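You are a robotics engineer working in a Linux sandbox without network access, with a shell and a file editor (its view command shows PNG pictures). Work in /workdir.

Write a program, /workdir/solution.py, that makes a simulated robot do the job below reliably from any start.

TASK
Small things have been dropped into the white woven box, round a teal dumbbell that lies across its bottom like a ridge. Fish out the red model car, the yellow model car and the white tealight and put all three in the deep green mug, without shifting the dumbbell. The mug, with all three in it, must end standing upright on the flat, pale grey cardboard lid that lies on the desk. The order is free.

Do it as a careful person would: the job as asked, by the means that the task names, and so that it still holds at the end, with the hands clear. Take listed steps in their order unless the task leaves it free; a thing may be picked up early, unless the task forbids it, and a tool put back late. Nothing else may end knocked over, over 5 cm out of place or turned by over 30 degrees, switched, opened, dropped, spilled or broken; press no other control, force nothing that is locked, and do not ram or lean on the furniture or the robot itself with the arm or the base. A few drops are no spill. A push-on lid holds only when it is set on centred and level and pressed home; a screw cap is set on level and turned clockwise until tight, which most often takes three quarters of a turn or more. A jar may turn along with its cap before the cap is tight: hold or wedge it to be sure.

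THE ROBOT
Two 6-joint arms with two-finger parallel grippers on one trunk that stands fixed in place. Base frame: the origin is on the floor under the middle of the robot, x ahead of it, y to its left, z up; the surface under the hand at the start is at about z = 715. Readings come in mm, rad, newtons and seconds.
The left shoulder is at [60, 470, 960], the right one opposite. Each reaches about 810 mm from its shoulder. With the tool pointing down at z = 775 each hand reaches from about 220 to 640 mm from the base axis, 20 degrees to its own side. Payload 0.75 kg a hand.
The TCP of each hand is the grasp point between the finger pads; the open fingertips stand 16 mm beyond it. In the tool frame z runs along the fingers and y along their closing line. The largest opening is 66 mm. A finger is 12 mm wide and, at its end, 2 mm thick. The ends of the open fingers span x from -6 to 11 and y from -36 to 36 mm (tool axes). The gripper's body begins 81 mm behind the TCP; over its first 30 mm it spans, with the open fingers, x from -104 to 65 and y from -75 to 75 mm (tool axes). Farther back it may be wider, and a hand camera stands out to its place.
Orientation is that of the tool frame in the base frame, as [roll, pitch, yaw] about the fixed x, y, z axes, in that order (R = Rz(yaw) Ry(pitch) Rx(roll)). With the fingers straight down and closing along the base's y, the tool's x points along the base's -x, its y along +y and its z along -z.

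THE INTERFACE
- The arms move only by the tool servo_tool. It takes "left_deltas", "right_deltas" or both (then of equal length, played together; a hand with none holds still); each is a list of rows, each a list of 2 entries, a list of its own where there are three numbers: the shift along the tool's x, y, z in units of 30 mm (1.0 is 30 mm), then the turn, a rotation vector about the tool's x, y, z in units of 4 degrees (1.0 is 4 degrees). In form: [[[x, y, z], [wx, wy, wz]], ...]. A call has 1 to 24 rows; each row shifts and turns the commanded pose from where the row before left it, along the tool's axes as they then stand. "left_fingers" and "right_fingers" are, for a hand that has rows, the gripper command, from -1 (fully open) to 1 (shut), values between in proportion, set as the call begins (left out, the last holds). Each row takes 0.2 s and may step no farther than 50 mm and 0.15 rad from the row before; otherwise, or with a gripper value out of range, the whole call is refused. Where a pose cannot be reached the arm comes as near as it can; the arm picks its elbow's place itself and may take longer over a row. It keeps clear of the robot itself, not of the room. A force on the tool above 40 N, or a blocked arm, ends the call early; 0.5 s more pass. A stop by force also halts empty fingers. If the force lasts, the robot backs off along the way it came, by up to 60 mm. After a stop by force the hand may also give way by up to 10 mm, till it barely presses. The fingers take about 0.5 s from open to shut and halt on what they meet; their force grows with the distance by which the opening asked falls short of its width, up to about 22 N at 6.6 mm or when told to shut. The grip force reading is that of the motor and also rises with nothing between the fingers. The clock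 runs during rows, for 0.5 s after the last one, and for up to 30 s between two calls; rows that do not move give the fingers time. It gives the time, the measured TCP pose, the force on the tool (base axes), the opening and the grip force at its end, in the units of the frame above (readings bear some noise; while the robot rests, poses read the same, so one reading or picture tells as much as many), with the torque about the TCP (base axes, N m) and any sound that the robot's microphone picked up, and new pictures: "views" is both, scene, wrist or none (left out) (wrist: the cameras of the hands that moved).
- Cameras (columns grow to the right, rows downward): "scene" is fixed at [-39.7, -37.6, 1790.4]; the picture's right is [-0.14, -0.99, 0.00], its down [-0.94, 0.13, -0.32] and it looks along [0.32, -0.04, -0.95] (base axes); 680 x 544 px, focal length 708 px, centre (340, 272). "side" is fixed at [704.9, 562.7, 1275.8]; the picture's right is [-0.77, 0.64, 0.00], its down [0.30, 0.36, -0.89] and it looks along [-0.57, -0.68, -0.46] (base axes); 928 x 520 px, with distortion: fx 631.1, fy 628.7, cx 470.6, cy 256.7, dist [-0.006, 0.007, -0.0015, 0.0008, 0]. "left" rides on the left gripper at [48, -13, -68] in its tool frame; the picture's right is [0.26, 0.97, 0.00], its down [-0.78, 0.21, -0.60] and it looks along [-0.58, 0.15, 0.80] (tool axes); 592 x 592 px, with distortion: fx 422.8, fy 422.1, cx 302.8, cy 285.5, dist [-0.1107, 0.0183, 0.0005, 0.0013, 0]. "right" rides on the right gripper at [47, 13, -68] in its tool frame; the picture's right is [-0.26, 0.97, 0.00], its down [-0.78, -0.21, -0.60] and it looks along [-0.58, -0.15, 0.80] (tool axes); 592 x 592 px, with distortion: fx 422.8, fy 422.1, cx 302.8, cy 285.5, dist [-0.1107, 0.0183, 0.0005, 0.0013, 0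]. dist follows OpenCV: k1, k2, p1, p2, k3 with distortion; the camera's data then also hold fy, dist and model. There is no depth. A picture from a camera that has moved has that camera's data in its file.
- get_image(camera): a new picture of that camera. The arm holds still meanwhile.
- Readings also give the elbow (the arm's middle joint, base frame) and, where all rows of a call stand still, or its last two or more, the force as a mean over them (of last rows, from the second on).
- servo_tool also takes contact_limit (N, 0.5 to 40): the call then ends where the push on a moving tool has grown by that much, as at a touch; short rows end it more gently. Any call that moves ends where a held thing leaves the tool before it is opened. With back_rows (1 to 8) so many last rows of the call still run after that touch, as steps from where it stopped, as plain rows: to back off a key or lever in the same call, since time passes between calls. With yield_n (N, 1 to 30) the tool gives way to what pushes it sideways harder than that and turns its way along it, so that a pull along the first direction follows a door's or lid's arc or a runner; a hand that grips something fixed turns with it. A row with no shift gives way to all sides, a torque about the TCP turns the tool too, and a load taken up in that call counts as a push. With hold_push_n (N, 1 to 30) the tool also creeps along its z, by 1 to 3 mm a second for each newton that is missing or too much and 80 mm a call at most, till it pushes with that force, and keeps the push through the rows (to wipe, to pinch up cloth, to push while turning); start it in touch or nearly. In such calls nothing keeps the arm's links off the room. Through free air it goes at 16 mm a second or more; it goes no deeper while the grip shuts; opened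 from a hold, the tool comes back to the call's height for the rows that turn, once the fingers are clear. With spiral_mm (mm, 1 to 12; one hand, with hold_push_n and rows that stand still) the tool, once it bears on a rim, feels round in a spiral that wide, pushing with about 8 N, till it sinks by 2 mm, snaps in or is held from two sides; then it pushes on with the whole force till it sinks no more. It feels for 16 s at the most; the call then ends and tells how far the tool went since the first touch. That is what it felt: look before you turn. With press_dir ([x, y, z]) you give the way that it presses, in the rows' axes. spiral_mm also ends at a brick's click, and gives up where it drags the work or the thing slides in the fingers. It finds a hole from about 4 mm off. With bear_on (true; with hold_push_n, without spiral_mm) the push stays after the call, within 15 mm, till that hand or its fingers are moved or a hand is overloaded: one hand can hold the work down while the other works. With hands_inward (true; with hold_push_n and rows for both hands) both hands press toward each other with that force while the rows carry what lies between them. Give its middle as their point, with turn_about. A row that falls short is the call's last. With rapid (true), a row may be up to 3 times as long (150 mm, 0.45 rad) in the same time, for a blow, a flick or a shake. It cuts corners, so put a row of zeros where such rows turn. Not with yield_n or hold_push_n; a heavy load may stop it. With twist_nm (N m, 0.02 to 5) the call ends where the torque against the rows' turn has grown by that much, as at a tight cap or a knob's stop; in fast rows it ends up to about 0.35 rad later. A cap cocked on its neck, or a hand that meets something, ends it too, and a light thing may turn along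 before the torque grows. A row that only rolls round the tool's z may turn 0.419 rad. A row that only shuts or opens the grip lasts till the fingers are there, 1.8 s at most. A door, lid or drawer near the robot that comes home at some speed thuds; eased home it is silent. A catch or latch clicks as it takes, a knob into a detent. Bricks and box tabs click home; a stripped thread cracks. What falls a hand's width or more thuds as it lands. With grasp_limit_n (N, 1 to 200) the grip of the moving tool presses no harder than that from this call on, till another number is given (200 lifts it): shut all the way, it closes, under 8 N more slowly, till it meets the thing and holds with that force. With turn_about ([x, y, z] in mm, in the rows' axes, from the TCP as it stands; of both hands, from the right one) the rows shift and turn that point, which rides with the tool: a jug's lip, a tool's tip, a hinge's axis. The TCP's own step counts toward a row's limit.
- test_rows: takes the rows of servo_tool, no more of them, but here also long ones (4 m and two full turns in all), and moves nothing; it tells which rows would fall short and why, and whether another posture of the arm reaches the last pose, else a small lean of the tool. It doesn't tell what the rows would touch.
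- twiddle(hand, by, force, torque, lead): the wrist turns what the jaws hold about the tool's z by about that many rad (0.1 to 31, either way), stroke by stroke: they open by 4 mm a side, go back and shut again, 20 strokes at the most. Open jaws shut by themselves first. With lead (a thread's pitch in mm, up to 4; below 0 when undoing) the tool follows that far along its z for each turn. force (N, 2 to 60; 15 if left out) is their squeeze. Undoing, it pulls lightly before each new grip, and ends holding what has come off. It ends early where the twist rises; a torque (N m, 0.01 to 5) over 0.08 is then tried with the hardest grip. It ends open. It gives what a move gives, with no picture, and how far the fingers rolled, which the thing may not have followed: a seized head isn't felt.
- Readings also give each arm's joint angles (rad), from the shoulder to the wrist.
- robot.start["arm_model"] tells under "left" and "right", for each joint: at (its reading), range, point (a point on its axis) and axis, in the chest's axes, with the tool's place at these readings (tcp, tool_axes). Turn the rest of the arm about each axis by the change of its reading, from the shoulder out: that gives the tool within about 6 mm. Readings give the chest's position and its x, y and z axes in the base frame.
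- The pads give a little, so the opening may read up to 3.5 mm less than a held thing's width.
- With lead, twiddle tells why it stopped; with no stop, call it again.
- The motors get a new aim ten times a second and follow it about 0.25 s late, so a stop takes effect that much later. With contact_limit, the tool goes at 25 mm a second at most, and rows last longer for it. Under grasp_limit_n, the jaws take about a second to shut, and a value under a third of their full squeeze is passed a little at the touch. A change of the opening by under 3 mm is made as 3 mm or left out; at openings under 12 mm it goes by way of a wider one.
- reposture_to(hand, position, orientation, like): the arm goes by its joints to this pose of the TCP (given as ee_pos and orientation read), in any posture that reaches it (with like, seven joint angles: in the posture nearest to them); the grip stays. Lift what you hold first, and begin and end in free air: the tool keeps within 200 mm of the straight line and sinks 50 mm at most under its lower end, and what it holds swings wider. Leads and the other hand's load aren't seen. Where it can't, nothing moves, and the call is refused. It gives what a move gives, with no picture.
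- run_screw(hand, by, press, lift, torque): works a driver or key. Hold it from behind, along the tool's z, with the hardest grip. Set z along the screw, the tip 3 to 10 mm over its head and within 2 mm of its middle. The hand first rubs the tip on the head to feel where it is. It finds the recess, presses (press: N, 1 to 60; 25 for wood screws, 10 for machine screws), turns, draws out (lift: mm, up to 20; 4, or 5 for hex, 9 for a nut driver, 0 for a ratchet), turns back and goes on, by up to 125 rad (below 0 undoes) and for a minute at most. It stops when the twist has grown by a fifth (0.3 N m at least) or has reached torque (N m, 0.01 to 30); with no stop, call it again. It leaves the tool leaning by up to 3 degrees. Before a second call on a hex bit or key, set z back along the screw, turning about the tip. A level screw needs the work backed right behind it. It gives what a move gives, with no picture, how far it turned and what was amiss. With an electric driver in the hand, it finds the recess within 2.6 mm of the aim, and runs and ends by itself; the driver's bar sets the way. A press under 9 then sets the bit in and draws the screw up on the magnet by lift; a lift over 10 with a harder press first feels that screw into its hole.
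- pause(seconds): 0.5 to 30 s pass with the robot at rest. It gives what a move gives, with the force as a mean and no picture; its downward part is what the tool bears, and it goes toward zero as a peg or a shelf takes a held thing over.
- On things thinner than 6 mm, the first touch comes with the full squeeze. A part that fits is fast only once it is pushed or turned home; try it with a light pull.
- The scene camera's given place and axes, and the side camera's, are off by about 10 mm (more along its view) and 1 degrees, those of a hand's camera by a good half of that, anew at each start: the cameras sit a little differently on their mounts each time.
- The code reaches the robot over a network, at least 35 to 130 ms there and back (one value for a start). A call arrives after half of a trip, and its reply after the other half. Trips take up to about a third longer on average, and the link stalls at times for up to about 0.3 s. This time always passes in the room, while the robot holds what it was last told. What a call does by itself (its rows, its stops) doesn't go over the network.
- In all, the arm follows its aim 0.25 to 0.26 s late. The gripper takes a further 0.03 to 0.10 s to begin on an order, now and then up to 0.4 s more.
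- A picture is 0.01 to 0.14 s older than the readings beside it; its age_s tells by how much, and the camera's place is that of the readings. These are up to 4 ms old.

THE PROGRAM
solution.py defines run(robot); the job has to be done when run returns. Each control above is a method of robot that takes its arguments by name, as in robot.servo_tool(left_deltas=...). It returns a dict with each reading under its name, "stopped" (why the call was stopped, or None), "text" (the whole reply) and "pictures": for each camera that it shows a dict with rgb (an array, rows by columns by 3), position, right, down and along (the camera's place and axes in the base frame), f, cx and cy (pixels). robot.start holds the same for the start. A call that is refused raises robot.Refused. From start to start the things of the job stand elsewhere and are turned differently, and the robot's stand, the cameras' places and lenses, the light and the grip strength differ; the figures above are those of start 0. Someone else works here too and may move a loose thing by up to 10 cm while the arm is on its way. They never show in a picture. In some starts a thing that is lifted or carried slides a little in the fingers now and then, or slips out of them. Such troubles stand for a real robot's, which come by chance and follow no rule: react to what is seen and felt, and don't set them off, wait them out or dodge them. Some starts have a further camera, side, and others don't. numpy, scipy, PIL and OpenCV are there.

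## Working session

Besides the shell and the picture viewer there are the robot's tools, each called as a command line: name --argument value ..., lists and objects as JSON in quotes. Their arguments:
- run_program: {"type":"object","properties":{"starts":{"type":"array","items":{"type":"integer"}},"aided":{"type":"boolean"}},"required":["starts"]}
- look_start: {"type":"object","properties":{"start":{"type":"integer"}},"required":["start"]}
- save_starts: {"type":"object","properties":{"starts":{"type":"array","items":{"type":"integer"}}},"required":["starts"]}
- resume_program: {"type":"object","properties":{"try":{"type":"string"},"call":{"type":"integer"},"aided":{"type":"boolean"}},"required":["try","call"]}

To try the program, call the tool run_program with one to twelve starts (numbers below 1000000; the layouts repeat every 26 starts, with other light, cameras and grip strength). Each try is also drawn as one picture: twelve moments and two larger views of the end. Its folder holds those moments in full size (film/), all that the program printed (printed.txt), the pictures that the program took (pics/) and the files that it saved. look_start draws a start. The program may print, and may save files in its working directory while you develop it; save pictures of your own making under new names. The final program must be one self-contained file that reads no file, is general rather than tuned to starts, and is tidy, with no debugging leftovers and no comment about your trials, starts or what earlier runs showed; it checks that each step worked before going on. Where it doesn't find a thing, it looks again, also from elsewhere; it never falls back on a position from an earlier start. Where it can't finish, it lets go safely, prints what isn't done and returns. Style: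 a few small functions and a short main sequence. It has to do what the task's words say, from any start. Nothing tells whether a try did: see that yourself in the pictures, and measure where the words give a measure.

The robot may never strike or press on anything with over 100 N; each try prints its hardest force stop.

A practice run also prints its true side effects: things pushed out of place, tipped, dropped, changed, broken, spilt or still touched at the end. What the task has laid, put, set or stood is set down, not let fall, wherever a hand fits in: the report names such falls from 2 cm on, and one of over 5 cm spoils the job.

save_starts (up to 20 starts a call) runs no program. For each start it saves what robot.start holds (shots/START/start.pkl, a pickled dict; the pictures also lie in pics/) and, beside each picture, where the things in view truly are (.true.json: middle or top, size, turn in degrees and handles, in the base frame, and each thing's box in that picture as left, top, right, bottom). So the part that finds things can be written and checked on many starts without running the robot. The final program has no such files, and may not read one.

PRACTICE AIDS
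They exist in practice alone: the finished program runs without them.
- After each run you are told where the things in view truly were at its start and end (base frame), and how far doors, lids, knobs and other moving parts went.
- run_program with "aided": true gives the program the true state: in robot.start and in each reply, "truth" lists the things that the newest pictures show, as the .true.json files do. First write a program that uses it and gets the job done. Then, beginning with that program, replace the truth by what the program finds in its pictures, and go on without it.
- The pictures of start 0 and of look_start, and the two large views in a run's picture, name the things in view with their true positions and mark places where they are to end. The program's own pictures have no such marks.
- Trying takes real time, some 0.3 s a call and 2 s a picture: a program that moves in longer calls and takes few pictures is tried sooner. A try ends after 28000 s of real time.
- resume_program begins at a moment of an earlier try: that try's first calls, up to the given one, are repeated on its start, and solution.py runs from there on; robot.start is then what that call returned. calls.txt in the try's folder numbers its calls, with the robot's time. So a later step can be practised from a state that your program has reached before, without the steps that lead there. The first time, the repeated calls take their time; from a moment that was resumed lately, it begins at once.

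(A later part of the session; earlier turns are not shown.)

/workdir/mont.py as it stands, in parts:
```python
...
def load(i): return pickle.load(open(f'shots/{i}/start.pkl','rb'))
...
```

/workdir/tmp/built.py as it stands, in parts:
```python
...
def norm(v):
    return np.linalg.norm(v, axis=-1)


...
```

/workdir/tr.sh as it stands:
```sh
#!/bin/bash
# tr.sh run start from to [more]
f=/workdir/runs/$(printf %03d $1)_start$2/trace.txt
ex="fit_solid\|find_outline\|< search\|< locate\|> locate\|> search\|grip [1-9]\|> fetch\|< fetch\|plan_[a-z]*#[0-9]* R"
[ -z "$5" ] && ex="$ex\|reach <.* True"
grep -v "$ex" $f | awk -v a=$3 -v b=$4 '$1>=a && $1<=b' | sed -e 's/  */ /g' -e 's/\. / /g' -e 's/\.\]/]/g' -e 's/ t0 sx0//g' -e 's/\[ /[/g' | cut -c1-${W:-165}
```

```bash
cd /workdir && ./tr.sh 14 59 646 675 all | cut -c1-150 | sed 's/TRUE.*//'; python - <<'E'
import pickle,glob,numpy as np
np.set_printoptions(precision=2,suppress=True,linewidth=200)
M=[m for f in glob.glob('/workdir/runs/014_*/log.pkl') for m in pickle.load(open(f,'rb'))['moves']]
for j in range(3):
    for a in (-1,0,1):
        for b in (-1,1):
            e=np.array([m[8][j] for m in M if m[5][j]==a and m[6][j]==b and np.linalg.norm(m[2][:3,3]-m[3][:3,3])<60 and np.linalg.norm(m[2][:3,3]-m[3][:3,3])>8])
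            if len(e)>3: print(j,a,b,len(e),np.percentile(e,[5,25,50,75,95]))
E
```

```text
 646 reach <[378.2 171.4 910 ] y-91 l-1,-18> True err [-2.9 4.4 -3.5] lag [3.4 -4.7 23.3] n 1 w 26.8
 646 < pick -> <[4.4 0 8.2] y179 l-17,-1> 0s 
 646 > drop_in L yellow car <[4.4 0 8.2] y179 l-17,-1>
 646 in_hand#98 v86 yellow car <[4.4 0 8.2] y179 l-17,-1> -> <[4.3 -0.3 8.7] y179 l-16,-1> 0s 
 646 plan_release#99 L yellow car <[4.3 -0.3 8.7] y179 l-16,-1> 37 -> (<[376.7 -151.9 836.6] y-44 l-33,38> 8.86) 0s 
 652 reach <[347.1 -116.3 882.2] y-44 l-33,38> True err [0 -1.7 1.8] lag [-0.3 -2.3 4.7] n 1 w 26.8
 652 in_hand#100 v87 yellow car <[4.3 -0.3 8.7] y179 l-16,-1> -> <[5.2 -0.5 4.2] y179 l-7,-1> 0s 
 652 in_hand#101 v88 yellow car <[4.3 -0.3 8.7] y179 l-16,-1> -> <[5.1 -0.5 4.5] y179 l-8,-1> 0s 
 652 plan_release#102 L yellow car <[5.1 -0.5 4.5] y179 l-8,-1> 37 -> (<[378.1 -161.2 833.7] y-57 l-37,41> 10.79) 0s 
 654 reach <[347.1 -118.1 910 ] y-43 l-33,38> True err [-0.6 0.1 -11.4] lag [1.9 -5.8 41.7] n 1 w 26.8
 657 reach <[346.1 -124.1 876.3] y-57 l-37,41> True err [0.1 -0.4 0.4] lag [-0.7 -2.4 3.4] n 2 w 26.8
 657 in_hand#103 v89 yellow car <[5.1 -0.5 4.5] y179 l-8,-1> -> <[27.2 -1.2 -12.6] y-173 t79 sx79> 0s 
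 657 in_hand#104 v90 yellow car <[5.1 -0.5 4.5] y179 l-8,-1> -> <[27.1 -1.2 -12.5] y-173 t79 sx79> 0s 
 657 plan_release#105 L yellow car <[27.1 -1.2 -12.5] y-173 t79 sx79> 37 -> (<[386.2 -174.2 840.6] y-72 l-28,49> 13.28) 0s 
 659 reach <[346.2 -124.4 910 ] y-57 l-37,41> True err [-0.8 0.5 -12.3] lag [1.6 -6.3 41.4] n 1 w 26.8
 663 reach <[364.9 -127.6 880.6] y-72 l-28,49> True err [1.2 0.6 -0.4] lag [-0.9 -1.6 4.1] n 2 w 26.8
 663 in_hand#106 v91 yellow car <[27.1 -1.2 -12.5] y-173 t79 sx79> -> <[16.8 -2 -19.6] y-179 t27 sx27> 0s 
 663 in_hand#107 v92 yellow car <[27.1 -1.2 -12.5] y-173 t79 sx79> -> <[16.8 -2 -19.7] y-179 t27 sx27> 0s 
 663 plan_release#108 L yellow car <[16.8 -2 -19.7] y-179 t27 sx27> 37 -> (<[372.8 -182.4 834.1] y15 t124 sx34> 24.66) 0s 
 663 < drop_in -> False 3s 
 665 reach <[366.1 -127 910 ] y-72 l-29,50> True err [-0.6 1.4 -11.7] lag [1.7 -6.2 42.2] n 1 w 26.8
 671 reach <[376.2 172.5 910 ] y-91 l-1,-18> True err [-0.7 -1.3 -1.8] lag [3 -2.1 4.8] n 3 w 26.8
 673 reach <[376.2 172.5 768.5] y-91 l-1,-18> True err [-0.5 0.5 -1.5] lag [5.6 -3.6 3.7] n 2 w 26.8
 675 ** MOVED model car [375 185 765] [376 184 742] yaw -91.0 tilt 13
0 -1 -1 151 [-0.29 -0.11 -0.04  0.03  0.18]
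0 -1 1 56 [-0.31 -0.23 -0.13 -0.05  0.1 ]
0 0 -1 29 [-0.01  0.04  0.1   0.15  0.3 ]
0 0 1 17 [-0.35 -0.25 -0.17 -0.12  0.05]
0 1 -1 38 [-0.09  0.01  0.09  0.24  0.39]
0 1 1 192 [-0.16 -0.03  0.04  0.09  0.21]
1 -1 -1 203 [-0.29 -0.13 -0.01  0.13  0.46]
1 -1 1 70 [-1.02 -0.85 -0.58 -0.32  1.28]
1 0 -1 11 [-1.11 -0.96 -0.9  -0.83 -0.71]
1 0 1 24 [-1.6  -1.14 -0.98 -0.25  0.26]
1 1 -1 100 [-0.17  0.18  0.46  0.72  1.03]
1 1 1 81 [-0.41 -0.14 -0.04  0.12  0.36]
2 -1 -1 107 [-0.55 -0.32 -0.14  0.08  0.59]
2 -1 1 102 [-0.74 -0.38 -0.08  0.18  0.54]
2 0 -1 18 [-0.22  0.34  0.42  0.51  0.62]
2 0 1 17 [-0.28 -0.1   0.06  0.28  0.69]
2 1 -1 94 [-0.41 -0.14  0.06  0.37  0.6 ]
2 1 1 151 [-0.38 -0.1   0.06  0.2   0.5 ]
```

```bash
cd /workdir && ls && wc -l src/* && cat build.sh && cat src/10_head.py src/15_shapes.py src/20_arm.py
```

```text
ba.py
build.sh
dev.py
dev_collect.py
dev_tail.py
geo.py
lib0.py
mont.py
pics
rep.py
runs
shots
solution.py
src
start0
tmp
tr.sh
truth.py
   91 src/10_head.py
   81 src/15_shapes.py
  155 src/20_arm.py
  105 src/30_view.py
   87 src/40_calib.py
   94 src/50_find.py
  144 src/55_outline.py
  187 src/60_plan.py
  279 src/70_job.py
 1223 total
#!/bin/bash
cd /workdir; cat src/[0-9]*.py > solution.py
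if [ "$1" = dev ]; then cat dev_tail.py >> solution.py; fi
python -c "import solution" && wc -l solution.py
"""Fish two model cars and a tealight out of the woven box into the mug, and stand the mug on the lid.

Lengths are in mm and angles in degrees; a pose is a 4 x 4 matrix, and most helpers take batches of poses.
"""
import itertools
from functools import cached_property

import cv2
import numpy as np
from scipy.optimize import least_squares
from scipy.spatial.transform import Rotation

DESK = 715.0                                    # height of the desk top
HOVER = 910.0                                   # from this height on, a hand and its load clear the box
UP = np.array([0.0, 0.0, 1.0])


class Failed(Exception):
    """A step that could not be done."""


# ---------------------------------------------------------------- geometry

def vec(x=0.0, y=0.0, z=0.0):
    return np.stack(np.broadcast_arrays(x, y, z), -1).astype(float)


def grid(*axes):
    """All combinations of the values, one row each."""
    return np.stack(np.meshgrid(*axes, indexing="ij"), -1).reshape(-1, len(axes)).astype(float)


def norm(v):
    return np.linalg.norm(v, axis=-1)


def shift(v):
    v = np.asarray(v, float)
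    T = np.tile(np.eye(4), v.shape[:-1] + (1, 1))
    T[..., :3, 3] = v
    return T


def spin(v):
    """The turn by a rotation vector."""
    v = np.asarray(v, float)
    T = shift(0 * v)
    T[..., :3, :3] = Rotation.from_rotvec(v.reshape(-1, 3), degrees=True).as_matrix().reshape(v.shape + (3,))
    return T


def turn(axis, angle):
    return spin(vec(**{axis: angle}))


def at(T):
    return T[..., :3, 3]


def place(T, points):
    return points @ np.swapaxes(T[..., :3, :3], -1, -2) + at(T)[..., None, :]


def bearing(v):
    return np.degrees(np.arctan2(v[..., 1], v[..., 0]))


def headings(angles):
    return np.stack([np.cos(np.radians(angles)), np.sin(np.radians(angles))], -1)


def ring(radius, z=0.0, n=24):
    return vec(*radius * headings(np.arange(n) * 360 / n).T, z)


def rectangle(x, y, z, n=10):
    corners = vec((x, -x, -x, x, x), (y, y, -y, -y, y), z)
    return np.concatenate([np.linspace(a, b, n, endpoint=False) for a, b in zip(corners, corners[1:])])


def softened(errors, scale):
    """Errors whose squares grow only slowly beyond the scale, so that outliers count little."""
    return scale * np.sign(errors) * np.sqrt(np.log1p((errors / scale) ** 2))


def downward(yaw, lean_x=0.0, lean_y=0.0):
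    """Fingers down, turned by yaw, then the top of the hand leant toward the base's x and y."""
    return spin(vec(-np.asarray(lean_y), lean_x)) @ turn("z", yaw) @ turn("y", 180)


inv = np.linalg.inv


# ---------------------------------------------------------------- shapes
# A room is a dict of the poses of the things found so far. Each shape gives the distance from points in its own axes.

def block(*spans):
    """Distance to a block, given as (coordinate, from, to) for each of its axes; negative inside."""
    out = [abs(value - (low + high) / 2) - (high - low) / 2 for value, low, high in spans]
    return np.sqrt(sum(np.maximum(o, 0) ** 2 for o in out)) + np.minimum(np.max(out, 0), 0)


def box_plan(x, y):
    """Distance outward from the inner face of the box's walls."""
    return block((x, -90, 90), (y, -120, 120)) - 20


def car_shape(x, y, z):
    """Body, cabin and wheels of a car that is either way up."""
    return np.min([block((x, -31, 31), (y, -14, 14), (z, -6, 6)), block((x, -19, 19), (y, -12, 12), (z, -16, 16)),
                   block((abs(x), 13, 25), (y, -15.5, 15.5), (z, -10, 10))], 0)


def dumbbell_shape(x, y, z):
    hexagon = np.maximum(abs(z), 0.866 * abs(y) + 0.5 * abs(z))
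    return np.minimum(block((abs(x), 51, 94), (hexagon, -33, 33)), block((x, -60, 60), (np.hypot(y, z), -16, 16)))


def mug_shape(x, y, z):
    return np.minimum(block((np.hypot(x, y), 34, 39), (z, -95, 0)), block((x, 39, 77), (y, -7, 7), (z, -80, -8)))


SHAPES = {
    "box": lambda x, y, z: block((box_plan(x, y), 0, 12), (z, 0, 135)),
    "dumbbell": dumbbell_shape,
    "mug": mug_shape,
    "red car": car_shape,
    "yellow car": car_shape,
    "tealight": lambda x, y, z: block((np.hypot(x, y), -19, 19), (z, -8.5, 8.5)),
}
BULKY = ("box", "dumbbell", "mug")


def local(T, points):
    return np.moveaxis((points - at(T)) @ T[:3, :3], -1, 0)


def gap(room, points, names=BULKY):
    """Distance from the points to the nearest of the named things, or to the plate that the robot stands on."""
    plate = block(*zip(np.moveaxis(points, -1, 0), (-300, -650, 780), (190, 650, 835)))
    return np.min([plate] + [SHAPES[name](*local(room[name], points)) for name in names if name in room], 0)


def wall_gap(room, points, within):
    """Distance to the box, taken as solid beyond its walls for a hand within it, and else as solid all through."""
    x, y, z = local(room["box"], points)
    return block((box_plan(x, y), *((0, 999) if within else (-999, 12))), (z, -999, 135))


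def in_box(room, points):
    return box_plan(*local(room["box"], points)[:2]) < 5


def in_mug(room, points):
    return norm((points - at(room["mug"]))[..., :2]) < 34


def ground(room, points):
    """Height of what lies under the points: the desk, the lid, or the bottom of the box or the mug."""
    height = DESK + 8.0 * in_box(room, points) if "box" in room else np.full(points.shape[:-1], DESK)
    if "lid" in room:
        x, y, _ = local(room["lid"], points)
        height = height + 13.0 * ((abs(x) < 86) & (abs(y) < 101))
    if "mug" in room:
        height = np.where(in_mug(room, points), room["mug"][2, 3] - 87, height)
    return height


def finger(heights):
    """Points round the +y finger at these heights over its tip, in the tool's axes, with the gripper shut."""
    h, across, outer = grid(heights, (-1, 0, 1), (0, 1)).T
    return vec(2.7 + across * np.minimum(5.5 + 0.34 * h, 28), 0.04 * h + outer * np.minimum(2 + 0.42 * h, 24), 16.5 - h)


# ---------------------------------------------------------------- the arms

JOINT_RANGE = np.array([(-120, 11, 36, -100, 15, -168), (120, 150, 150, 100, 122, 168)])
LAG_RANGE = np.array([(-1, -1.4, -2.5, -1.5, -1.5, -1.5), (1, 4, 1.5, 1.5, 1.5, 1.5)])
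BACKLASH = np.array([0.15, 1.8, 0.7, 0, 0, 0])  # by how much friction changes a joint's lag when it turns back
STILL = [[0, 0, 0], [0, 0, 0]]


class Arm:
    """One arm with its hand camera. All its poses are corrected by the calibration."""

    def __init__(self, robot, side):
        self.robot, self.side, self.reply = robot, side, robot.start
        model = robot.start["arm_model"][side]
        shoulder, elbow, wrist = np.array(model["point"])[[1, 3, 5]]
        self.shoulder = shoulder + robot.start["chest position"]
        self.links = norm(np.diff([shoulder, elbow, wrist, model["tcp"]], axis=0))
        self.mount = self.nominal_mount = inv(self.reading) @ camera_pose(robot.start["pictures"][side])
        self.offsets, self.parked, self.other = np.zeros(6), False, None
        self.taken = None                                       # the pose and opening from which the fingers were shut
        self.sent, self.ways = self.reading, np.zeros(6)        # the last commanded pose, and the way each joint last turned

    def joints(self, T):
        """Heading, rise of the upper arm, bend of the elbow, and roll, pitch, roll of the wrist."""
        upper, fore, hand = self.links
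        wrist = at(T) - hand * T[..., :3, 2] - self.shoulder
        span = np.minimum(norm(wrist), upper + fore)
        rise = np.degrees(np.arcsin(wrist[..., 2] / norm(wrist)))
        above, below = (np.degrees(np.arccos(np.clip((a * a + span ** 2 - b * b) / (2 * a * span), -1, 1)))
                        for a, b in ((upper, fore), (fore, upper)))
        rest = turn("y", rise - below) @ turn("z", -bearing(wrist)) @ T @ turn("y", -90)
        angles = Rotation.from_matrix(rest[..., :3, :3].reshape(-1, 3, 3)).as_euler("XYX", degrees=True)
        return np.concatenate([vec(bearing(wrist), rise + above, above + below), angles.reshape(wrist.shape)], -1)

    def forward(self, q):
        upper, fore, hand = (shift(vec(length)) for length in self.links)
        heading, rise, bend, roll, pitch, twist = np.moveaxis(q, -1, 0)
        return (shift(self.shoulder) @ turn("z", heading) @ turn("y", -rise) @ upper @ turn("y", bend) @ fore
                @ turn("x", roll) @ turn("y", pitch) @ turn("x", twist) @ hand @ turn("y", 90))

    def spare(self, T):
        """How far the joints stay from their limits; below zero the pose is out of reach."""
        q = self.joints(T) - self.offsets
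        return np.minimum(q - JOINT_RANGE[0], JOINT_RANGE[1] - q).min(-1)

    @property
    def reading(self):
        T = shift(self.reply[self.side + "_ee_pos"])
        T[:3, :3] = Rotation.from_euler("xyz", self.reply[self.side + "_orientation"]).as_matrix()
        return T

    @property
    def pose(self):
        return self.forward(self.joints(self.reading) + self.offsets)

    @property
    def opening(self):
        return self.reply[self.side + "_gripper_width"]

    @property
    def holds(self):
        return self.taken is not None and self.opening > 1.5

    def path(self, start, goal, step=40.0):
        """Poses along a straight line; the hand turns the way that keeps the wrist off its limits."""
        q0, q1 = self.joints(start), self.joints(goal)
        count = int(max(norm(at(goal) - at(start)) / step, abs(q1 - q0).sum() / 12)) + 1
        part = np.linspace(0, 1, count + 1)[:, None]
        poses = self.forward(q0 + part * (q1 - q0))
        poses[:, :3, 3] = at(start) + part * (at(goal) - at(start))
        return poses

    def play(self, rows, **more):
        for k in range(0, len(rows), 24):
            self.reply = self.robot.servo_tool(**{self.side + "_deltas": rows[k:k + 24]}, **more)
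            if self.reply["stopped"]:
                self.sent, self.ways = self.reading, np.zeros(6)
                return False
        return True

    def move(self, goal, step=40.0):
        """One move to the goal that allows for the joints' lag. False if it was stopped."""
        q = self.joints(self.path(self.pose, goal, step)) - self.offsets
        ways = np.where(abs(q[-1] - q[-2]) > 0.1, np.sign(q[-1] - q[-2]), self.ways)
        lag = np.clip(self.joints(self.sent) - self.joints(self.reading) + BACKLASH * (ways - self.ways) / 2, *LAG_RANGE)
        poses = self.forward(q + lag)
        poses[0], rows = self.sent, []
        for a, b in zip(poses, poses[1:]):
            twist = Rotation.from_matrix(a[:3, :3].T @ b[:3, :3]).as_rotvec(degrees=True)
            parts = int(max(norm(twist) / 8, norm(at(b) - at(a)) / 48)) + 1
            for k in range(parts):
                rows.append([((at(b) - at(a)) @ (a @ spin(twist * k / parts))[:3, :3] / 30 / parts).tolist(), (twist / 4 / parts).tolist()])
        self.sent, self.ways = poses[-1], ways
        return self.play(rows)

    def reach(self, goal, step=40.0, within=1.3):
        """Moves, and makes up for what the soft joints fall short. False if stopped or held up."""
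        miss = np.inf
        for _ in range(4):
            if not self.move(goal, step):
                return False
            before, miss = miss, norm((at(goal) - at(self.pose)) * (1, 1, 0.5))
            if miss < within or miss > max(0.8 * before, within + 3):
                break
        return miss < within + 3

    def travel(self, goal):
        """Rises clear of everything on the desk and goes to a pose up there, with the other arm out of the way."""
        if not self.other.parked:
            self.other.park()
        self.parked = False
        return self.rise() and self.move(goal)

    def rise(self):
        pose = self.pose
        return pose[2, 3] > HOVER - 15 or self.reach(lifted(pose), 25, within=8)

    def park(self):
        self.rise()
        self.parked = self.move(shift([300, self.shoulder[1], 1000]) @ downward(0))

    def grip(self, opening):
        self.taken = (self.pose, self.opening) if opening == 0 else None
        self.play([STILL] * 5, **{self.side + "_fingers": float(np.clip(1 - opening / 33, -1, 1))})

    def withdraw(self):
        """Sets anything that the hand still holds down where it was taken, then rises and opens."""
        if self.holds:
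            pose, opening = self.taken
            if self.travel(lifted(pose)) and self.reach(lifted(pose), within=3) and self.reach(shift(30 * UP) @ pose, 25):
                self.reach(shift(3 * UP) @ pose, 8, within=2)
            self.grip(opening)
        self.rise()
        self.grip(66)

    def drag(self, touch, way):
        """Presses lightly down and, if the fingertips meet something at the pose of the touch, draws that along. Then rises."""
        axes = self.pose[:3, :3]
        press = dict(hold_push_n=3, press_dir=(-UP @ axes).tolist())
        if self.play([STILL] * 12, **press) and -12 < self.pose[2, 3] - touch[2, 3] < 6:
            self.play([STILL] * 6 + [[(way @ axes / 30 / 18).tolist(), [0, 0, 0]]] * 18, **press)
        self.sent, self.ways = self.reading, np.zeros(6)
        self.rise()
        self.sent, self.ways = self.reading, np.zeros(6)        # pressing has shifted the commanded pose, so it is set anew
        position, orientation, like = (self.reply[self.side + key] for key in ("_ee_pos", "_orientation", "_joint angles"))
        self.reply = self.robot.reposture_to(hand=self.side, position=position, orientation=orientation, like=like)

    def look(self):
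        return View(self.robot.get_image(camera=self.side)["pictures"][self.side], self)


def lifted(pose):
    return shift(vec(z=np.maximum(HOVER - pose[..., 2, 3], 0))) @ pose
```

```bash
cd /workdir && cat src/70_job.py
```

```text
# ---------------------------------------------------------------- the steps of the job

DESK_SPOTS = grid((310, 530), (-450, -250, -50, 150, 350, 550), (DESK + 15,))
# turn of the hand, its lean outward and sideways, and the camera's distance
CALIBRATION_VIEWS = [(0, 10, 0, 400), (50, 0, 10, 300), (110, 5, 15, 330), (140, -10, 15, 270), (80, -20, -5, 380), (20, -15, 20, 290),
                     (-30, 5, -20, 330), (-60, 5, -5, 260), (-100, -15, -15, 380), (-140, -15, -5, 290), (-80, -12, 10, 340)]


def nearer(arms, point):
    return arms[0] if point[1] > -170 else arms[1]


def look_at(arm, room, target, radius, count=2):
    views = []
    for _ in range(count):
        arm.travel(plan_look(arm, room, target, radius, views))
        views.append(arm.look())
    return views


def look_round(arm, target):
    """Views of the target with the joints in many different postures."""
    outward, mirror = turn("z", bearing(target - arm.shoulder)), np.sign(arm.shoulder[1])
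    for yaw, out, side, distance in CALIBRATION_VIEWS:
        pose = aimed(arm, target, outward @ downward(yaw * mirror, out, side * mirror), distance)
        poses = shift(-np.arange(0, 300, 15)[:, None] * outward[:3, 0]) @ pose
        if (arm.spare(poses) > 0).any() and arm.travel(poses[np.argmax(arm.spare(poses) > 0)]):
            yield arm.look()


def glimpse_dumbbell(robot, arms, room):
    for arm in arms:
        arm.grip(66)
        arm.park()
    overviews = (look_at(nearer(arms, spot), room, spot, 180, 1) for spot in DESK_SPOTS[np.argsort(abs(DESK_SPOTS[:, 1]))])
    for views in itertools.chain([[View(robot.get_image(camera="scene")["pictures"]["scene"])]], overviews):
        for spot in colour_spots(views, "dumbbell", DESK + 50, (45, 140)):
            return spot
    raise Failed("the dumbbell was not found")


def survey(robot, arms, room):
    """Calibrates both arms on the box and its surroundings, and finds the things of the job."""
    spot, views = glimpse_dumbbell(robot, arms, room), []
    for attempt in range(2):
        views += look_round(arms[1], spot + (70, -150, 40 * attempt))
        views += look_round(arms[0], spot + (0, 0, 40 * attempt - 25))
        points, sound = calibrate(arms, views)
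        if sound:
            break
    else:
        raise Failed("the hand cameras could not be calibrated")
    own = [view for view in views if view.arm is arms[0]]
    spot = min(colour_spots(own, "dumbbell", DESK + 45, (80, 130)) or [spot], key=lambda other: norm(other - spot))
    starts = shift(vec(*spot[:2], DESK + 41)) @ turn("z", np.arange(0, 180, 15))
    room["dumbbell"], _ = fit_solid(silhouettes(own, room, "dumbbell", spot), "dumbbell", starts, (40, 40, 5, 1, 1, 30))
    room["box"] = find_box(room["dumbbell"], points)
    for name, seen, centre, radius in [(name, own, at(room["box"]), 175) for name in LOOSE] + [("mug", views[::2], vec(400, -100), 330)]:
        pose = FINDERS[name](seen, room, name, centre, radius)
        if pose is not None:
            room[name] = pose


def search(arms, room, name, spots):
    """Looks for a thing round one spot after the other, and closer where it shows. True once it is found."""
    for spot in spots:
        arm = arms[1] if name not in LOOSE and spot[1] < 50 else nearer(arms, spot)
        count = 4 if name in LOOSE else 2
        views = look_at(arm, room, spot, 50 if in_box(room, spot) else 120, count)
        pose = FINDERS[name](views, room, name, spot, 170)
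        if pose is not None and norm((at(pose) - spot)[:2]) > 60:
            views = look_at(arm, room, at(pose), 120 if name == "lid" else 35, count)
            pose = FINDERS[name](views, room, name, at(pose), 30)
        if pose is not None:
            room[name] = pose
            return views


def locate(arms, room, name, spot=None):
    """Looks for a thing at the spot or where it was last, then in the box, then all over the desk."""
    last = room.pop(name, None)
    first = [spot] if spot is not None else [at(last)] if last is not None else []
    inside = place(room["box"], np.concatenate([grid((0,), (-80, 80), (20,)), grid((-60, 60), (-90, 90), (20,))]))
    outside = sorted(DESK_SPOTS, key=lambda other: norm(other - (first + [vec(350, -350)])[0]))
    views = search(arms, room, name, first + list(inside) * (name in LOOSE) + outside)
    if not views:
        raise Failed(f"the {name} was not found")
    return views


def approach(arm, room, name, pose, opening):
    """Brings the fingers straight down to the pose, which a close look at the thing first sets right.
    Returns the pose as set right, or None if the thing has gone or the way is blocked."""
    arm.travel(lifted(pose))
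    arm.grip(opening)
    if arm.reach(lifted(pose), within=4) and arm.reach(shift(55 * UP) @ pose, 25, within=2):
        found = recheck(arm.look(), room, name)
        if found is not None:
            pose, room[name] = shift((at(found) - at(room[name])) * (1, 1, 0)) @ pose, found
            if arm.reach(shift(27 * UP) @ pose, 14) and arm.reach(shift(6 * UP) @ pose, 10) and arm.move(shift(-2 * UP) @ pose, 4):
                return pose


def rake(arm, room, name, pose, way):
    """Draws a thing that the fingers can't get round into the open."""
    pose = approach(arm, room, name, pose, 0)
    if pose is not None:
        arm.drag(pose, way)
        room[name] = shift(way) @ room[name]
    arm.withdraw()


def pick(arm, room, name, grasp, opening):
    """Takes the thing and lifts it clear. Returns its pose in the tool's axes, or None."""
    grasp = approach(arm, room, name, grasp, opening)
    if grasp is not None:
        arm.grip(0)
        held = inv(arm.pose) @ room[name]
        held[1, 3] = 0
        if arm.holds and arm.reach(shift(30 * UP) @ grasp, 10, within=4) and arm.holds and arm.rise() and arm.holds:
            return held


def drop_in(arm, room, name, held):
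    """Lowers the held thing into the mug and lets go. False if it is lost, or the mug is gone or out of reach."""
    opening = max(arm.opening + 8, 37)
    for _ in range(4):
        held = in_hand(arm.look(), room, name, held)
        release, cost = plan_release(arm, room, name, held, opening)
        if cost > AWKWARD or not arm.holds:
            return False
        before = release @ shift(vec(z=-65))
        if arm.travel(lifted(before)) and arm.reach(before, 25, within=3):
            mug = mug_past(arm, room, name, held)
            if mug is None:
                continue
            release[:2, 3] += 0.7 * (at(mug) - at(room["mug"]))[:2]
            if arm.reach(shift(40 * UP) @ release, 15) and arm.reach(shift(18 * UP) @ release, 10) and arm.holds:
                arm.reach(release, 6, within=3)
                mug_past(arm, room, name, held)
                arm.grip(opening)
                return True
    return False


def mug_past(arm, room, name, held):
    """The mug as seen past the held thing; None if either of them has shifted."""
    view = arm.look()
    hull, before = (place(pose, HULLS[name]) for pose in (in_hand(view, room, name, held), held))
    view.clear &= ~view.covered_by(hull)
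    if norm(hull.max(0) - before.max(0)) < 5:
        return recheck(view, room, "mug")


def lies_in_mug(arm, room, name):
    pose = find_in_mug(look_at(arm, room, at(room["mug"]) - 55 * UP, 15), room, name)
    if pose is not None:
        room[name] = pose
    return pose is not None


def fetch(arms, arm, room, name, grasp, opening):
    """One try at getting a thing into the mug. If it isn't there afterwards, it is found anew."""
    held = pick(arm, room, name, grasp, opening)
    del room[name]
    dropped = held is not None and drop_in(arm, room, name, held)
    kept = held is not None and arm.holds
    below = vec(*at(grasp if kept else arm.pose)[:2], DESK + 20)
    arm.withdraw()
    if held is not None and norm((below - at(room["mug"]))[:2]) < 110 and lies_in_mug(arm, room, name):
        return True
    if dropped:
        return not search(arms, room, name, [below]) or in_mug(room, at(room[name]))
    relocate(arms, room, name, below)
    if kept:
        bring_mug_near(arms, room)
    return in_mug(room, at(room[name]))


def relocate(arms, room, name, spot=None):
    """Finds a thing anew, and with it its neighbours, which may have been pushed."""
    views = locate(arms, room, name, spot)
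    for other in LOOSE:
        if other != name and other in room and norm(at(room[other]) - at(room[name])) < 130 and not in_mug(room, at(room[other])):
            pose = FINDERS[other](views, room, other, at(room[other]), 100)
            room[other] = room[other] if pose is None else pose


def bring_mug_near(arms, room):
    """Finds the mug anew, and stands it beside the box if the left hand can't reach over it."""
    goal, tried = at(room["box"]) + (-40, -235, 95), []
    for _ in range(3):
        locate(arms, room, "mug")
        if norm((at(room["mug"]) - arms[0].shoulder)[:2]) < 700 or norm(at(room["mug"]) - goal) < 25:
            return
        carry_mug(arms[1], room, goal, tried)


def easiest(planner, arms, room, name):
    """The best plan of either arm, as (cost, arm, plan); the left arm is preferred."""
    plans = [planner(arm, room, name) for arm in arms]
    k = int(plans[1][-1] + 6 < plans[0][-1])
    return plans[k][-1], arms[k], plans[k][:-1]


def fill_mug(arms, room, todo):
    """Takes the things in their order. One that is hard to get is raked, and at last left for later."""
    tries = dict.fromkeys(todo, 0)
    while todo:
        name = min(todo, key=lambda other: tries[other] // 5)
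        tries[name] += 1
        if tries[name] > 10:
            raise Failed(f"the {name} could not be fetched")
        if name not in room:
            locate(arms, room, name)
        cost, arm, plan = easiest(plan_grasp, arms, room, name)
        if cost < AWKWARD and tries[name] % 4:
            if fetch(arms, arm, room, name, *plan):
                todo.remove(name)
            continue
        cost, arm, plan = easiest(plan_rake, arms, room, name)
        if cost < 1.5 * AWKWARD:
            rake(arm, room, name, *plan)
        relocate(arms, room, name)


def carry_mug(arm, room, goal, tried):
    """Takes the mug by its wall, carries it low and stands it so that the middle of its rim comes to the goal."""
    pinch = plan_pinch(arm, room, goal, tried)
    tried.append(inv(room["mug"]) @ pinch)
    pinch = approach(arm, room, "mug", pinch, 28)
    if pinch is not None:
        arm.grip(0)
        pinch, start = arm.pose, at(room["mug"])
        for rim in np.linspace(start, goal, int(norm(goal - start) / 70) + 2):
            if not (arm.holds and arm.reach(shift(vec(*rim[:2], DESK + 123) - start) @ pinch, 12, within=2)):
                break
        room["mug"] = shift((at(arm.pose) - at(pinch)) * (1, 1, 0)) @ room["mug"]
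        if arm.holds:
            down = shift(vec(*at(room["mug"])[:2], goal[2]) - start) @ pinch
            arm.reach(shift(5 * UP) @ down, 8, within=2)
            arm.move(shift(-3 * UP) @ down, 3)
        arm.grip(28)
    arm.withdraw()


def stand_on_lid(arms, room):
    tried = []
    for _ in range(6):
        locate(arms, room, "lid")
        views = locate(arms, room, "mug")
        x, y, _ = local(room["lid"], at(room["mug"]))
        if abs(x) < 42 and abs(y) < 57:
            return
        for name in LOOSE[1:]:
            pose = find_in_mug(views, room, name)
            room[name] = room[name] if pose is None else pose
        carry_mug(arms[1], room, vec(*at(room["lid"])[:2], DESK + 108), tried)
    raise Failed("the mug could not be stood on the lid")


def run(robot):
    arms = [Arm(robot, "left"), Arm(robot, "right")]
    arms[0].other, arms[1].other = arms[::-1]
    room, todo = {}, list(LOOSE)
    try:
        survey(robot, arms, room)
        if "mug" not in room:
            locate(arms, room, "mug")
        fill_mug(arms, room, todo)
        stand_on_lid(arms, room)
    except (Failed, robot.Refused) as failure:
        print(f"Stopped: {failure}. Not done:", *[f"the {name} into the mug," for name in todo], "the mug onto the lid.")
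        for arm in arms:
            arm.withdraw()
    for arm in arms:
        arm.park()
```

```bash
cd /workdir && cat src/30_view.py src/40_calib.py src/50_find.py
```

```text
# ---------------------------------------------------------------- pictures

COLOURS = {"red car": (-14, 13, 0.3), "yellow car": (34, 58, 0.4), "dumbbell": (155, 190, 0.28), "mug": (75, 145, 0.2)}


def camera_pose(picture):
    T = shift(picture["position"])
    T[:3, :3] = Rotation.from_matrix(np.array([picture[k] for k in ("right", "down", "along")]).T).as_matrix()
    return T


class View:
    """A picture without its lens distortion, and where it was taken from."""

    def __init__(self, picture, arm=None):
        self.K = np.array([[picture["f"], 0, picture["cx"]], [0, picture.get("fy", picture["f"]), picture["cy"]], [0, 0, 1]])
        self.rgb = cv2.undistort(np.ascontiguousarray(picture["rgb"]), self.K, np.array(picture.get("dist", np.zeros(5))))
        self.pose, self.arm = camera_pose(picture), arm
        if arm:
            self.side, self.joints, self.opening = arm.side, arm.joints(arm.reading), arm.opening
            self.pose = arm.pose @ arm.mount

    def project(self, points):
        p = (points - at(self.pose)) @ (self.pose[:3, :3] @ self.K.T)
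        return p[..., :2] / np.maximum(p[..., 2:], 1.0)

    def scale(self, points):
        """Pixels to the mm at the points."""
        return self.K[0, 0] / np.maximum((points - at(self.pose)) @ self.pose[:3, 2], 20)

    def rays(self, pixels):
        """Unit directions of pixels in the camera's own axes."""
        d = np.concatenate([pixels, np.ones_like(pixels[..., :1])], -1) @ inv(self.K).T
        return d / norm(d)[..., None]

    def lift(self, pixels, z):
        """The points at height z that the pixels show."""
        d = self.rays(np.asarray(pixels, float)) @ self.pose[:3, :3].T
        return at(self.pose) + d * (z - self.pose[2, 3]) / np.minimum(d[..., 2:], -1e-3)

    def sample(self, image, pixels):
        column, row = (np.clip(pixels[..., k] + 0.5, 0, image.shape[1 - k] - 1).astype(int) for k in (0, 1))
        return image[row, column]

    @cached_property
    def clear(self):
        """The part of the picture that is neither its border nor a finger."""
        image = np.zeros(self.rgb.shape[:2], bool)
        image[5:-5, 5:-5] = True
        for side in (-1, 1) if self.arm else ():
            image &= ~self.covered_by((finger((0, 50, 62)) + (0, self.opening / 2, 0)) * (1, side, 1))
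        return image

    def covered_by(self, corners):
        """The part of the picture that a solid covers, given in the tool's axes."""
        image = np.zeros(self.rgb.shape[:2], np.uint8)
        pixels = self.project(place(self.pose @ inv(self.arm.mount), corners))
        cv2.fillConvexPoly(image, cv2.convexHull(np.clip(pixels, -9000, 9000).astype(np.int32)), 1)
        return cv2.dilate(image, np.ones((5, 5))) > 0

    def shows(self, room, points, skip=None):
        """Whether the points are in the picture with nothing bulky in front of them."""
        return self.sample(self.clear, self.project(points)) & in_sight(room, points, at(self.pose), skip)

    @cached_property
    def hsv(self):
        """Hue, saturation and brightness, once the colour cast is taken out."""
        rgb = cv2.GaussianBlur(self.rgb.astype(np.float32), (0, 0), 0.7)
        dim = rgb.min(2)
        white = np.median(rgb[dim >= np.percentile(dim, 70)], 0)
        return np.moveaxis(cv2.cvtColor(rgb / white, cv2.COLOR_RGB2HSV), -1, 0)

    def mask(self, name):
        low, high, vivid = COLOURS[name]
        hue, saturation, value = self.hsv
        return ((hue - low) % 360 < high - low) & (saturation > vivid) & (saturation * value > 0.05)

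    @cached_property
    def coloured(self):
        return np.any([self.mask(name) for name in COLOURS if name != "mug"], 0)

    def patches(self, name):
        """The pixels of each patch that has a thing's colour, largest first."""
        mask = self.mask(name)
        labels = cv2.connectedComponents(cv2.dilate(mask.astype(np.uint8), np.ones((3, 3))))[1][mask]
        pixels, counts = np.argwhere(mask)[:, ::-1].astype(float), np.bincount(labels)
        return [pixels[labels == k] for k in np.argsort(-counts)[:30] if counts[k] > 15]

    @cached_property
    def edges(self):
        """The way across the edge at each pixel, as a doubled angle; of length 1 at any edge that is clear of the grain."""
        image = cv2.GaussianBlur(np.log(self.rgb.astype(np.float32).sum(2) + 60), (0, 0), 0.8)
        slope = cv2.Scharr(image, -1, 1, 0) + 1j * cv2.Scharr(image, -1, 0, 1)
        field = slope ** 2 / (abs(slope) ** 2 + (3 * np.percentile(abs(slope[self.clear]), 30)) ** 2 + 0.01)
        return np.dstack([field.real, field.imag]) * self.clear[..., None]


def in_sight(room, points, eyes, skip=None):
    """Whether nothing bulky stands between the points and the eyes."""
    way = eyes - points
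    steps = np.arange(8.0, 200, 6).reshape((-1,) + (1,) * way.ndim)
    line = points + way * np.minimum(steps / norm(way)[..., None], 1)
    return gap(room, line, [name for name in BULKY if name != skip]).min(0) > 1.5


# ---------------------------------------------------------------- calibration

def match_features(views):
    """Pairs of like spots in different views: the two views' numbers and the two rays."""
    found, pairs = [], []
    for view in views:
        grey = cv2.createCLAHE(2, (4, 4)).apply(cv2.cvtColor(view.rgb, cv2.COLOR_RGB2GRAY))
        spots, looks = cv2.SIFT_create(1500, contrastThreshold=0.02, enable_precise_upscale=True).detectAndCompute(grey, None)
        found.append((cv2.KeyPoint_convert(spots).astype(float), np.sqrt(looks / looks.sum(1, keepdims=True))))
    for i, j in itertools.combinations(range(len(views)), 2):
        gaps = 2 - 2 * found[i][1] @ found[j][1].T
        rows, best = np.arange(len(gaps)), gaps.argmin(1)
        least = gaps[rows, best]
        gaps[rows, best] = 2
        rival = np.minimum(gaps.min(1), gaps.min(0)[best])
        a, b = found[i][0], found[j][0][best]
        good = (least < 0.6 * rival) & (norm(a - b) > 3)
        pairs.append((np.full(good.sum(), i), np.full(good.sum(), j), views[i].rays(a[good]), views[j].rays(b[good])))
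    return [np.concatenate(column) for column in zip(*pairs)]


def intersect(cameras, pairs):
    """For each pair of rays, by how many pixels they miss each other, and where they meet."""
    i, j, a, b = pairs
    a, b = np.einsum("nij,nj->ni", cameras[i, :3, :3], a), np.einsum("nij,nj->ni", cameras[j, :3, :3], b)
    base = at(cameras[j]) - at(cameras[i])
    na, nb, across = np.cross(base, a), np.cross(base, b), np.cross(a, b)
    depth = (nb * across).sum(1) / (across ** 2).sum(1)
    return 420 * (na * b).sum(1) / np.hypot(norm(na), norm(nb)), at(cameras[i]) + a * depth[:, None]


TIP_WAYS = headings(np.array([[-70, -55, -40, -25, -10], [-110, -125, -140, -155, -170]]))


def fingertip_reach(views):
    """How far each finger, the dark shape that all views share, reaches into the picture in several directions."""
    bright = np.percentile([view.rgb.max(2) for view in views], 80, axis=0)
    dark = cv2.morphologyEx((bright < 0.62 * np.median(bright[:200])).astype(np.uint8), cv2.MORPH_OPEN, np.ones((3, 3)))
    _, labels = cv2.connectedComponents(dark)
    height, width = dark.shape
    reach = []
    for ways, columns in zip(TIP_WAYS, (slice(0, width // 8), slice(-width // 8, None))):
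        finger = np.bincount(labels[height // 2:, columns].ravel(), minlength=2)[1:].argmax() + 1
        reach.append((np.argwhere(labels == finger)[:, ::-1] @ ways.T).max(0))
    return np.array(reach)


def calibrate(arms, views):
    """Finds the joints' offsets and the cameras' mounts that make the views agree with each other and with the
    fingertips that they show. Returns the points in the room that were matched, and whether the fit is sound."""
    own = [[k for k, view in enumerate(views) if view.side == arm.side] for arm in arms]
    reach = [fingertip_reach([views[k] for k in mine]) for mine in own]
    tips = np.array([[vec(x, side * y, 16.5) for x in (-2.5, 8) for y in (33.4, 35.4)] for side in (-1, 1)])
    spread = np.tile([1.2, 0.6, 0.6, 2.5, 1.5, 2, 3, 3, 6, 0.7, 0.7, 0.7], len(arms))
    pairs = match_features(views)

    def model(x):
        cameras, mounts, tip_errors = np.zeros((len(views), 4, 4)), [], []
        for arm, mine, seen, y in zip(arms, own, reach, x.reshape(-1, 12)):
            mounts.append(arm.nominal_mount @ shift(y[6:9]) @ spin(y[9:]))
            cameras[mine] = arm.forward(np.array([views[k].joints for k in mine]) + y[:6]) @ mounts[-1]
            p = place(inv(mounts[-1]), tips) @ views[mine[0]].K.T
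            tip_errors.append((p[..., :2] / p[..., 2:] @ TIP_WAYS.transpose(0, 2, 1)).max(1) - seen)
        return cameras, mounts, np.ravel(tip_errors)

    def errors(x, scale):
        cameras, _, tip_errors = model(x)
        misses = softened(intersect(cameras, pairs)[0], scale) / scale if scale else []
        return np.concatenate([misses, softened(tip_errors, 4), x / spread])

    x = np.zeros(len(spread))
    for scale in (0, 12, 5, 2, 1):
        x = least_squares(errors, x, args=(scale,), x_scale=spread, max_nfev=20).x
        if scale:
            keep = abs(intersect(model(x)[0], pairs)[0]) < 5 * scale
            pairs = [column[keep] for column in pairs]
    cameras, mounts, tip_errors = model(x)
    for arm, mount, y in zip(arms, mounts, x.reshape(-1, 12)):
        arm.mount, arm.offsets = mount, y[:6]
    for view, camera in zip(views, cameras):
        view.pose = camera
    misses, points = intersect(cameras, pairs)
    good = abs(misses) < 1.5
    enough = all((np.isin(pairs[0], mine) & np.isin(pairs[1], mine) & good).sum() > 120 for mine in own)
    return points[good], enough and np.percentile(abs(tip_errors), 90) < 4


# ---------------------------------------------------------------- finding coloured things by their silhouettes

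WAYS = headings(np.arange(0, 360, 15))
ROUNDING = 4.3                                  # a solid is the hull of its corners, grown by this much
CAR_BODY = grid((-26.3, 26.3), (-9.4, 9.4), (-0.5, 0.5))
SOLIDS = {"red car": CAR_BODY, "yellow car": CAR_BODY,
          "dumbbell": np.concatenate([place(turn("x", 90) @ turn("y", 90), ring(31.5, x, 6)) for x in (-88, 88)])}
CAR_RESTS = shift(vec(z=(10, 16, 15.5))) @ turn("x", (0, 0, 90))
CAR_LEANS = shift(vec(z=(22, 31, 22, 31, 18))) @ turn("y", (35, 80, 35, 80, 0)) @ turn("x", (0, 0, 90, 90, 45))


def silhouettes(views, room, name, centre):
    """For each view of the thing's colour round a point: how far it reaches each way, and if it may go on unseen."""
    seen, size = [], norm(SOLIDS[name]).max()
    for view in views:
        middle, radius = view.project(centre), (size + 12) * view.scale(centre)
        parts = [p for p in view.patches(name) if np.median(norm(p - middle)) < radius * 0.9 and norm(p - middle).max() < 1.6 * radius]
        if parts:
            pixels = np.concatenate([p for p in parts if len(p) > len(parts[0]) / 40])
            ends = pixels[(pixels @ WAYS.T).argmax(0)]
            beyond = place(view.pose, view.rays(ends + 3 * WAYS) * norm(centre - at(view.pose)))
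            seen.append((view, (ends * WAYS).sum(1), view.shows(room, beyond, name)))
    return seen


def fit_solid(seen, name, starts, spread, axes=np.eye(4)):
    """The pose near one of the starts that fits the silhouettes best, and the share of their outlines that it fits.
    spread tells how far it may well be shifted along and turned about the axes."""
    def pose(x, start):
        pivot = shift(at(start) - at(axes)) @ axes
        return pivot @ shift(x[:3]) @ spin(x[3:]) @ inv(pivot) @ start

    def misses(T):
        corners, out = place(T, SOLIDS[name]), []
        for view, reach, free in seen:
            miss = (view.project(corners) @ WAYS.T + ROUNDING * view.scale(corners)[:, None]).max(0) - reach
            out.append(np.where(free, miss, np.minimum(miss, 0)) / (1 + 0.5 * view.scale(at(T))))
        return np.concatenate(out)

    def errors(x, start, scale):
        return np.concatenate([softened(misses(pose(x, start)), scale), 2 * x / spread])

    fits = []
    for start in sorted(starts, key=lambda T: norm(errors(np.zeros(6), T, 4)))[:4]:
        fit = least_squares(errors, np.zeros(6), args=(start, 4), max_nfev=12)
        fit = least_squares(errors, fit.x, args=(start, 1), max_nfev=20)
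        fits.append((fit.cost, pose(fit.x, start)))
    best = min(fits, key=lambda fit: fit[0])[1]
    free = np.concatenate([free for _, _, free in seen])
    return best, (abs(misses(best))[free] < 2).sum() / (free.sum() + 4)


def colour_spots(views, name, z, sizes):
    """The places at height z of the patches of a thing's colour whose radius lies within sizes; near patches count as one."""
    spots = []
    for view in views:
        patches = [view.lift(pixels, z) for pixels in view.patches(name)]
        for points in patches:
            centre = points.mean(0)
            if sizes[0] < norm(points - centre).max() < sizes[1] and 180 < centre[0] < 720 and abs(centre[1]) < 650:
                whole = np.concatenate([other for other in patches if norm(other - centre).max() < sizes[1]])
                centre = (whole.min(0) + whole.max(0)) / 2
                spots += [centre] * all(norm(centre - spot) > 15 for spot in spots)
    return spots


def find_car(views, room, name, spot, radius):
    """Looks for it resting on any of its sides; a fit that has it leaning on something must be clearly better."""
    best, least = None, 0.5
    for centre in colour_spots(views, name, DESK + 22, (10, 65)):
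        seen = silhouettes(views, room, name, centre) if norm((centre - spot)[:2]) < radius else []
        for rests, tilt, doubt in ((CAR_RESTS, 4, 0), (CAR_LEANS, 25, 0.2)) * (len(seen) > 1 and least < 0.8):
            starts = shift(vec(*centre[:2], ground(room, centre))) @ turn("z", np.arange(0, 360, 30))[:, None] @ rests
            pose, share = fit_solid(seen, name, starts.reshape(-1, 4, 4), (40, 40, tilt + 1, tilt, tilt, 40))
            share *= len(seen) / max(len(seen), sum(view.shows(room, at(pose) + 10 * UP) for view in views))
            if share - doubt > least:
                best, least = pose, share - doubt
    return best


def find_box(dumbbell, points):
    """Fits the walls to the matched points round the dumbbell."""
    points = points[(norm((points - at(dumbbell))[:, :2]) < 260) & (abs(points[:, 2] - DESK - 85) < 45)]

    def pose(x):
        return shift(vec(*(at(dumbbell)[:2] + x[:2]), DESK)) @ turn("z", bearing(dumbbell[:3, 0]) + x[2])

    def errors(x):
        return np.concatenate([softened(box_plan(*local(pose(x), points)[:2]) - 3, 3), x / (2, 2, 1)])

    fits = [least_squares(errors, start) for start in grid((-15, 0, 15), (-40, 0, 40), (0,))]
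    return pose(min(fits, key=lambda fit: fit.cost).x)
```

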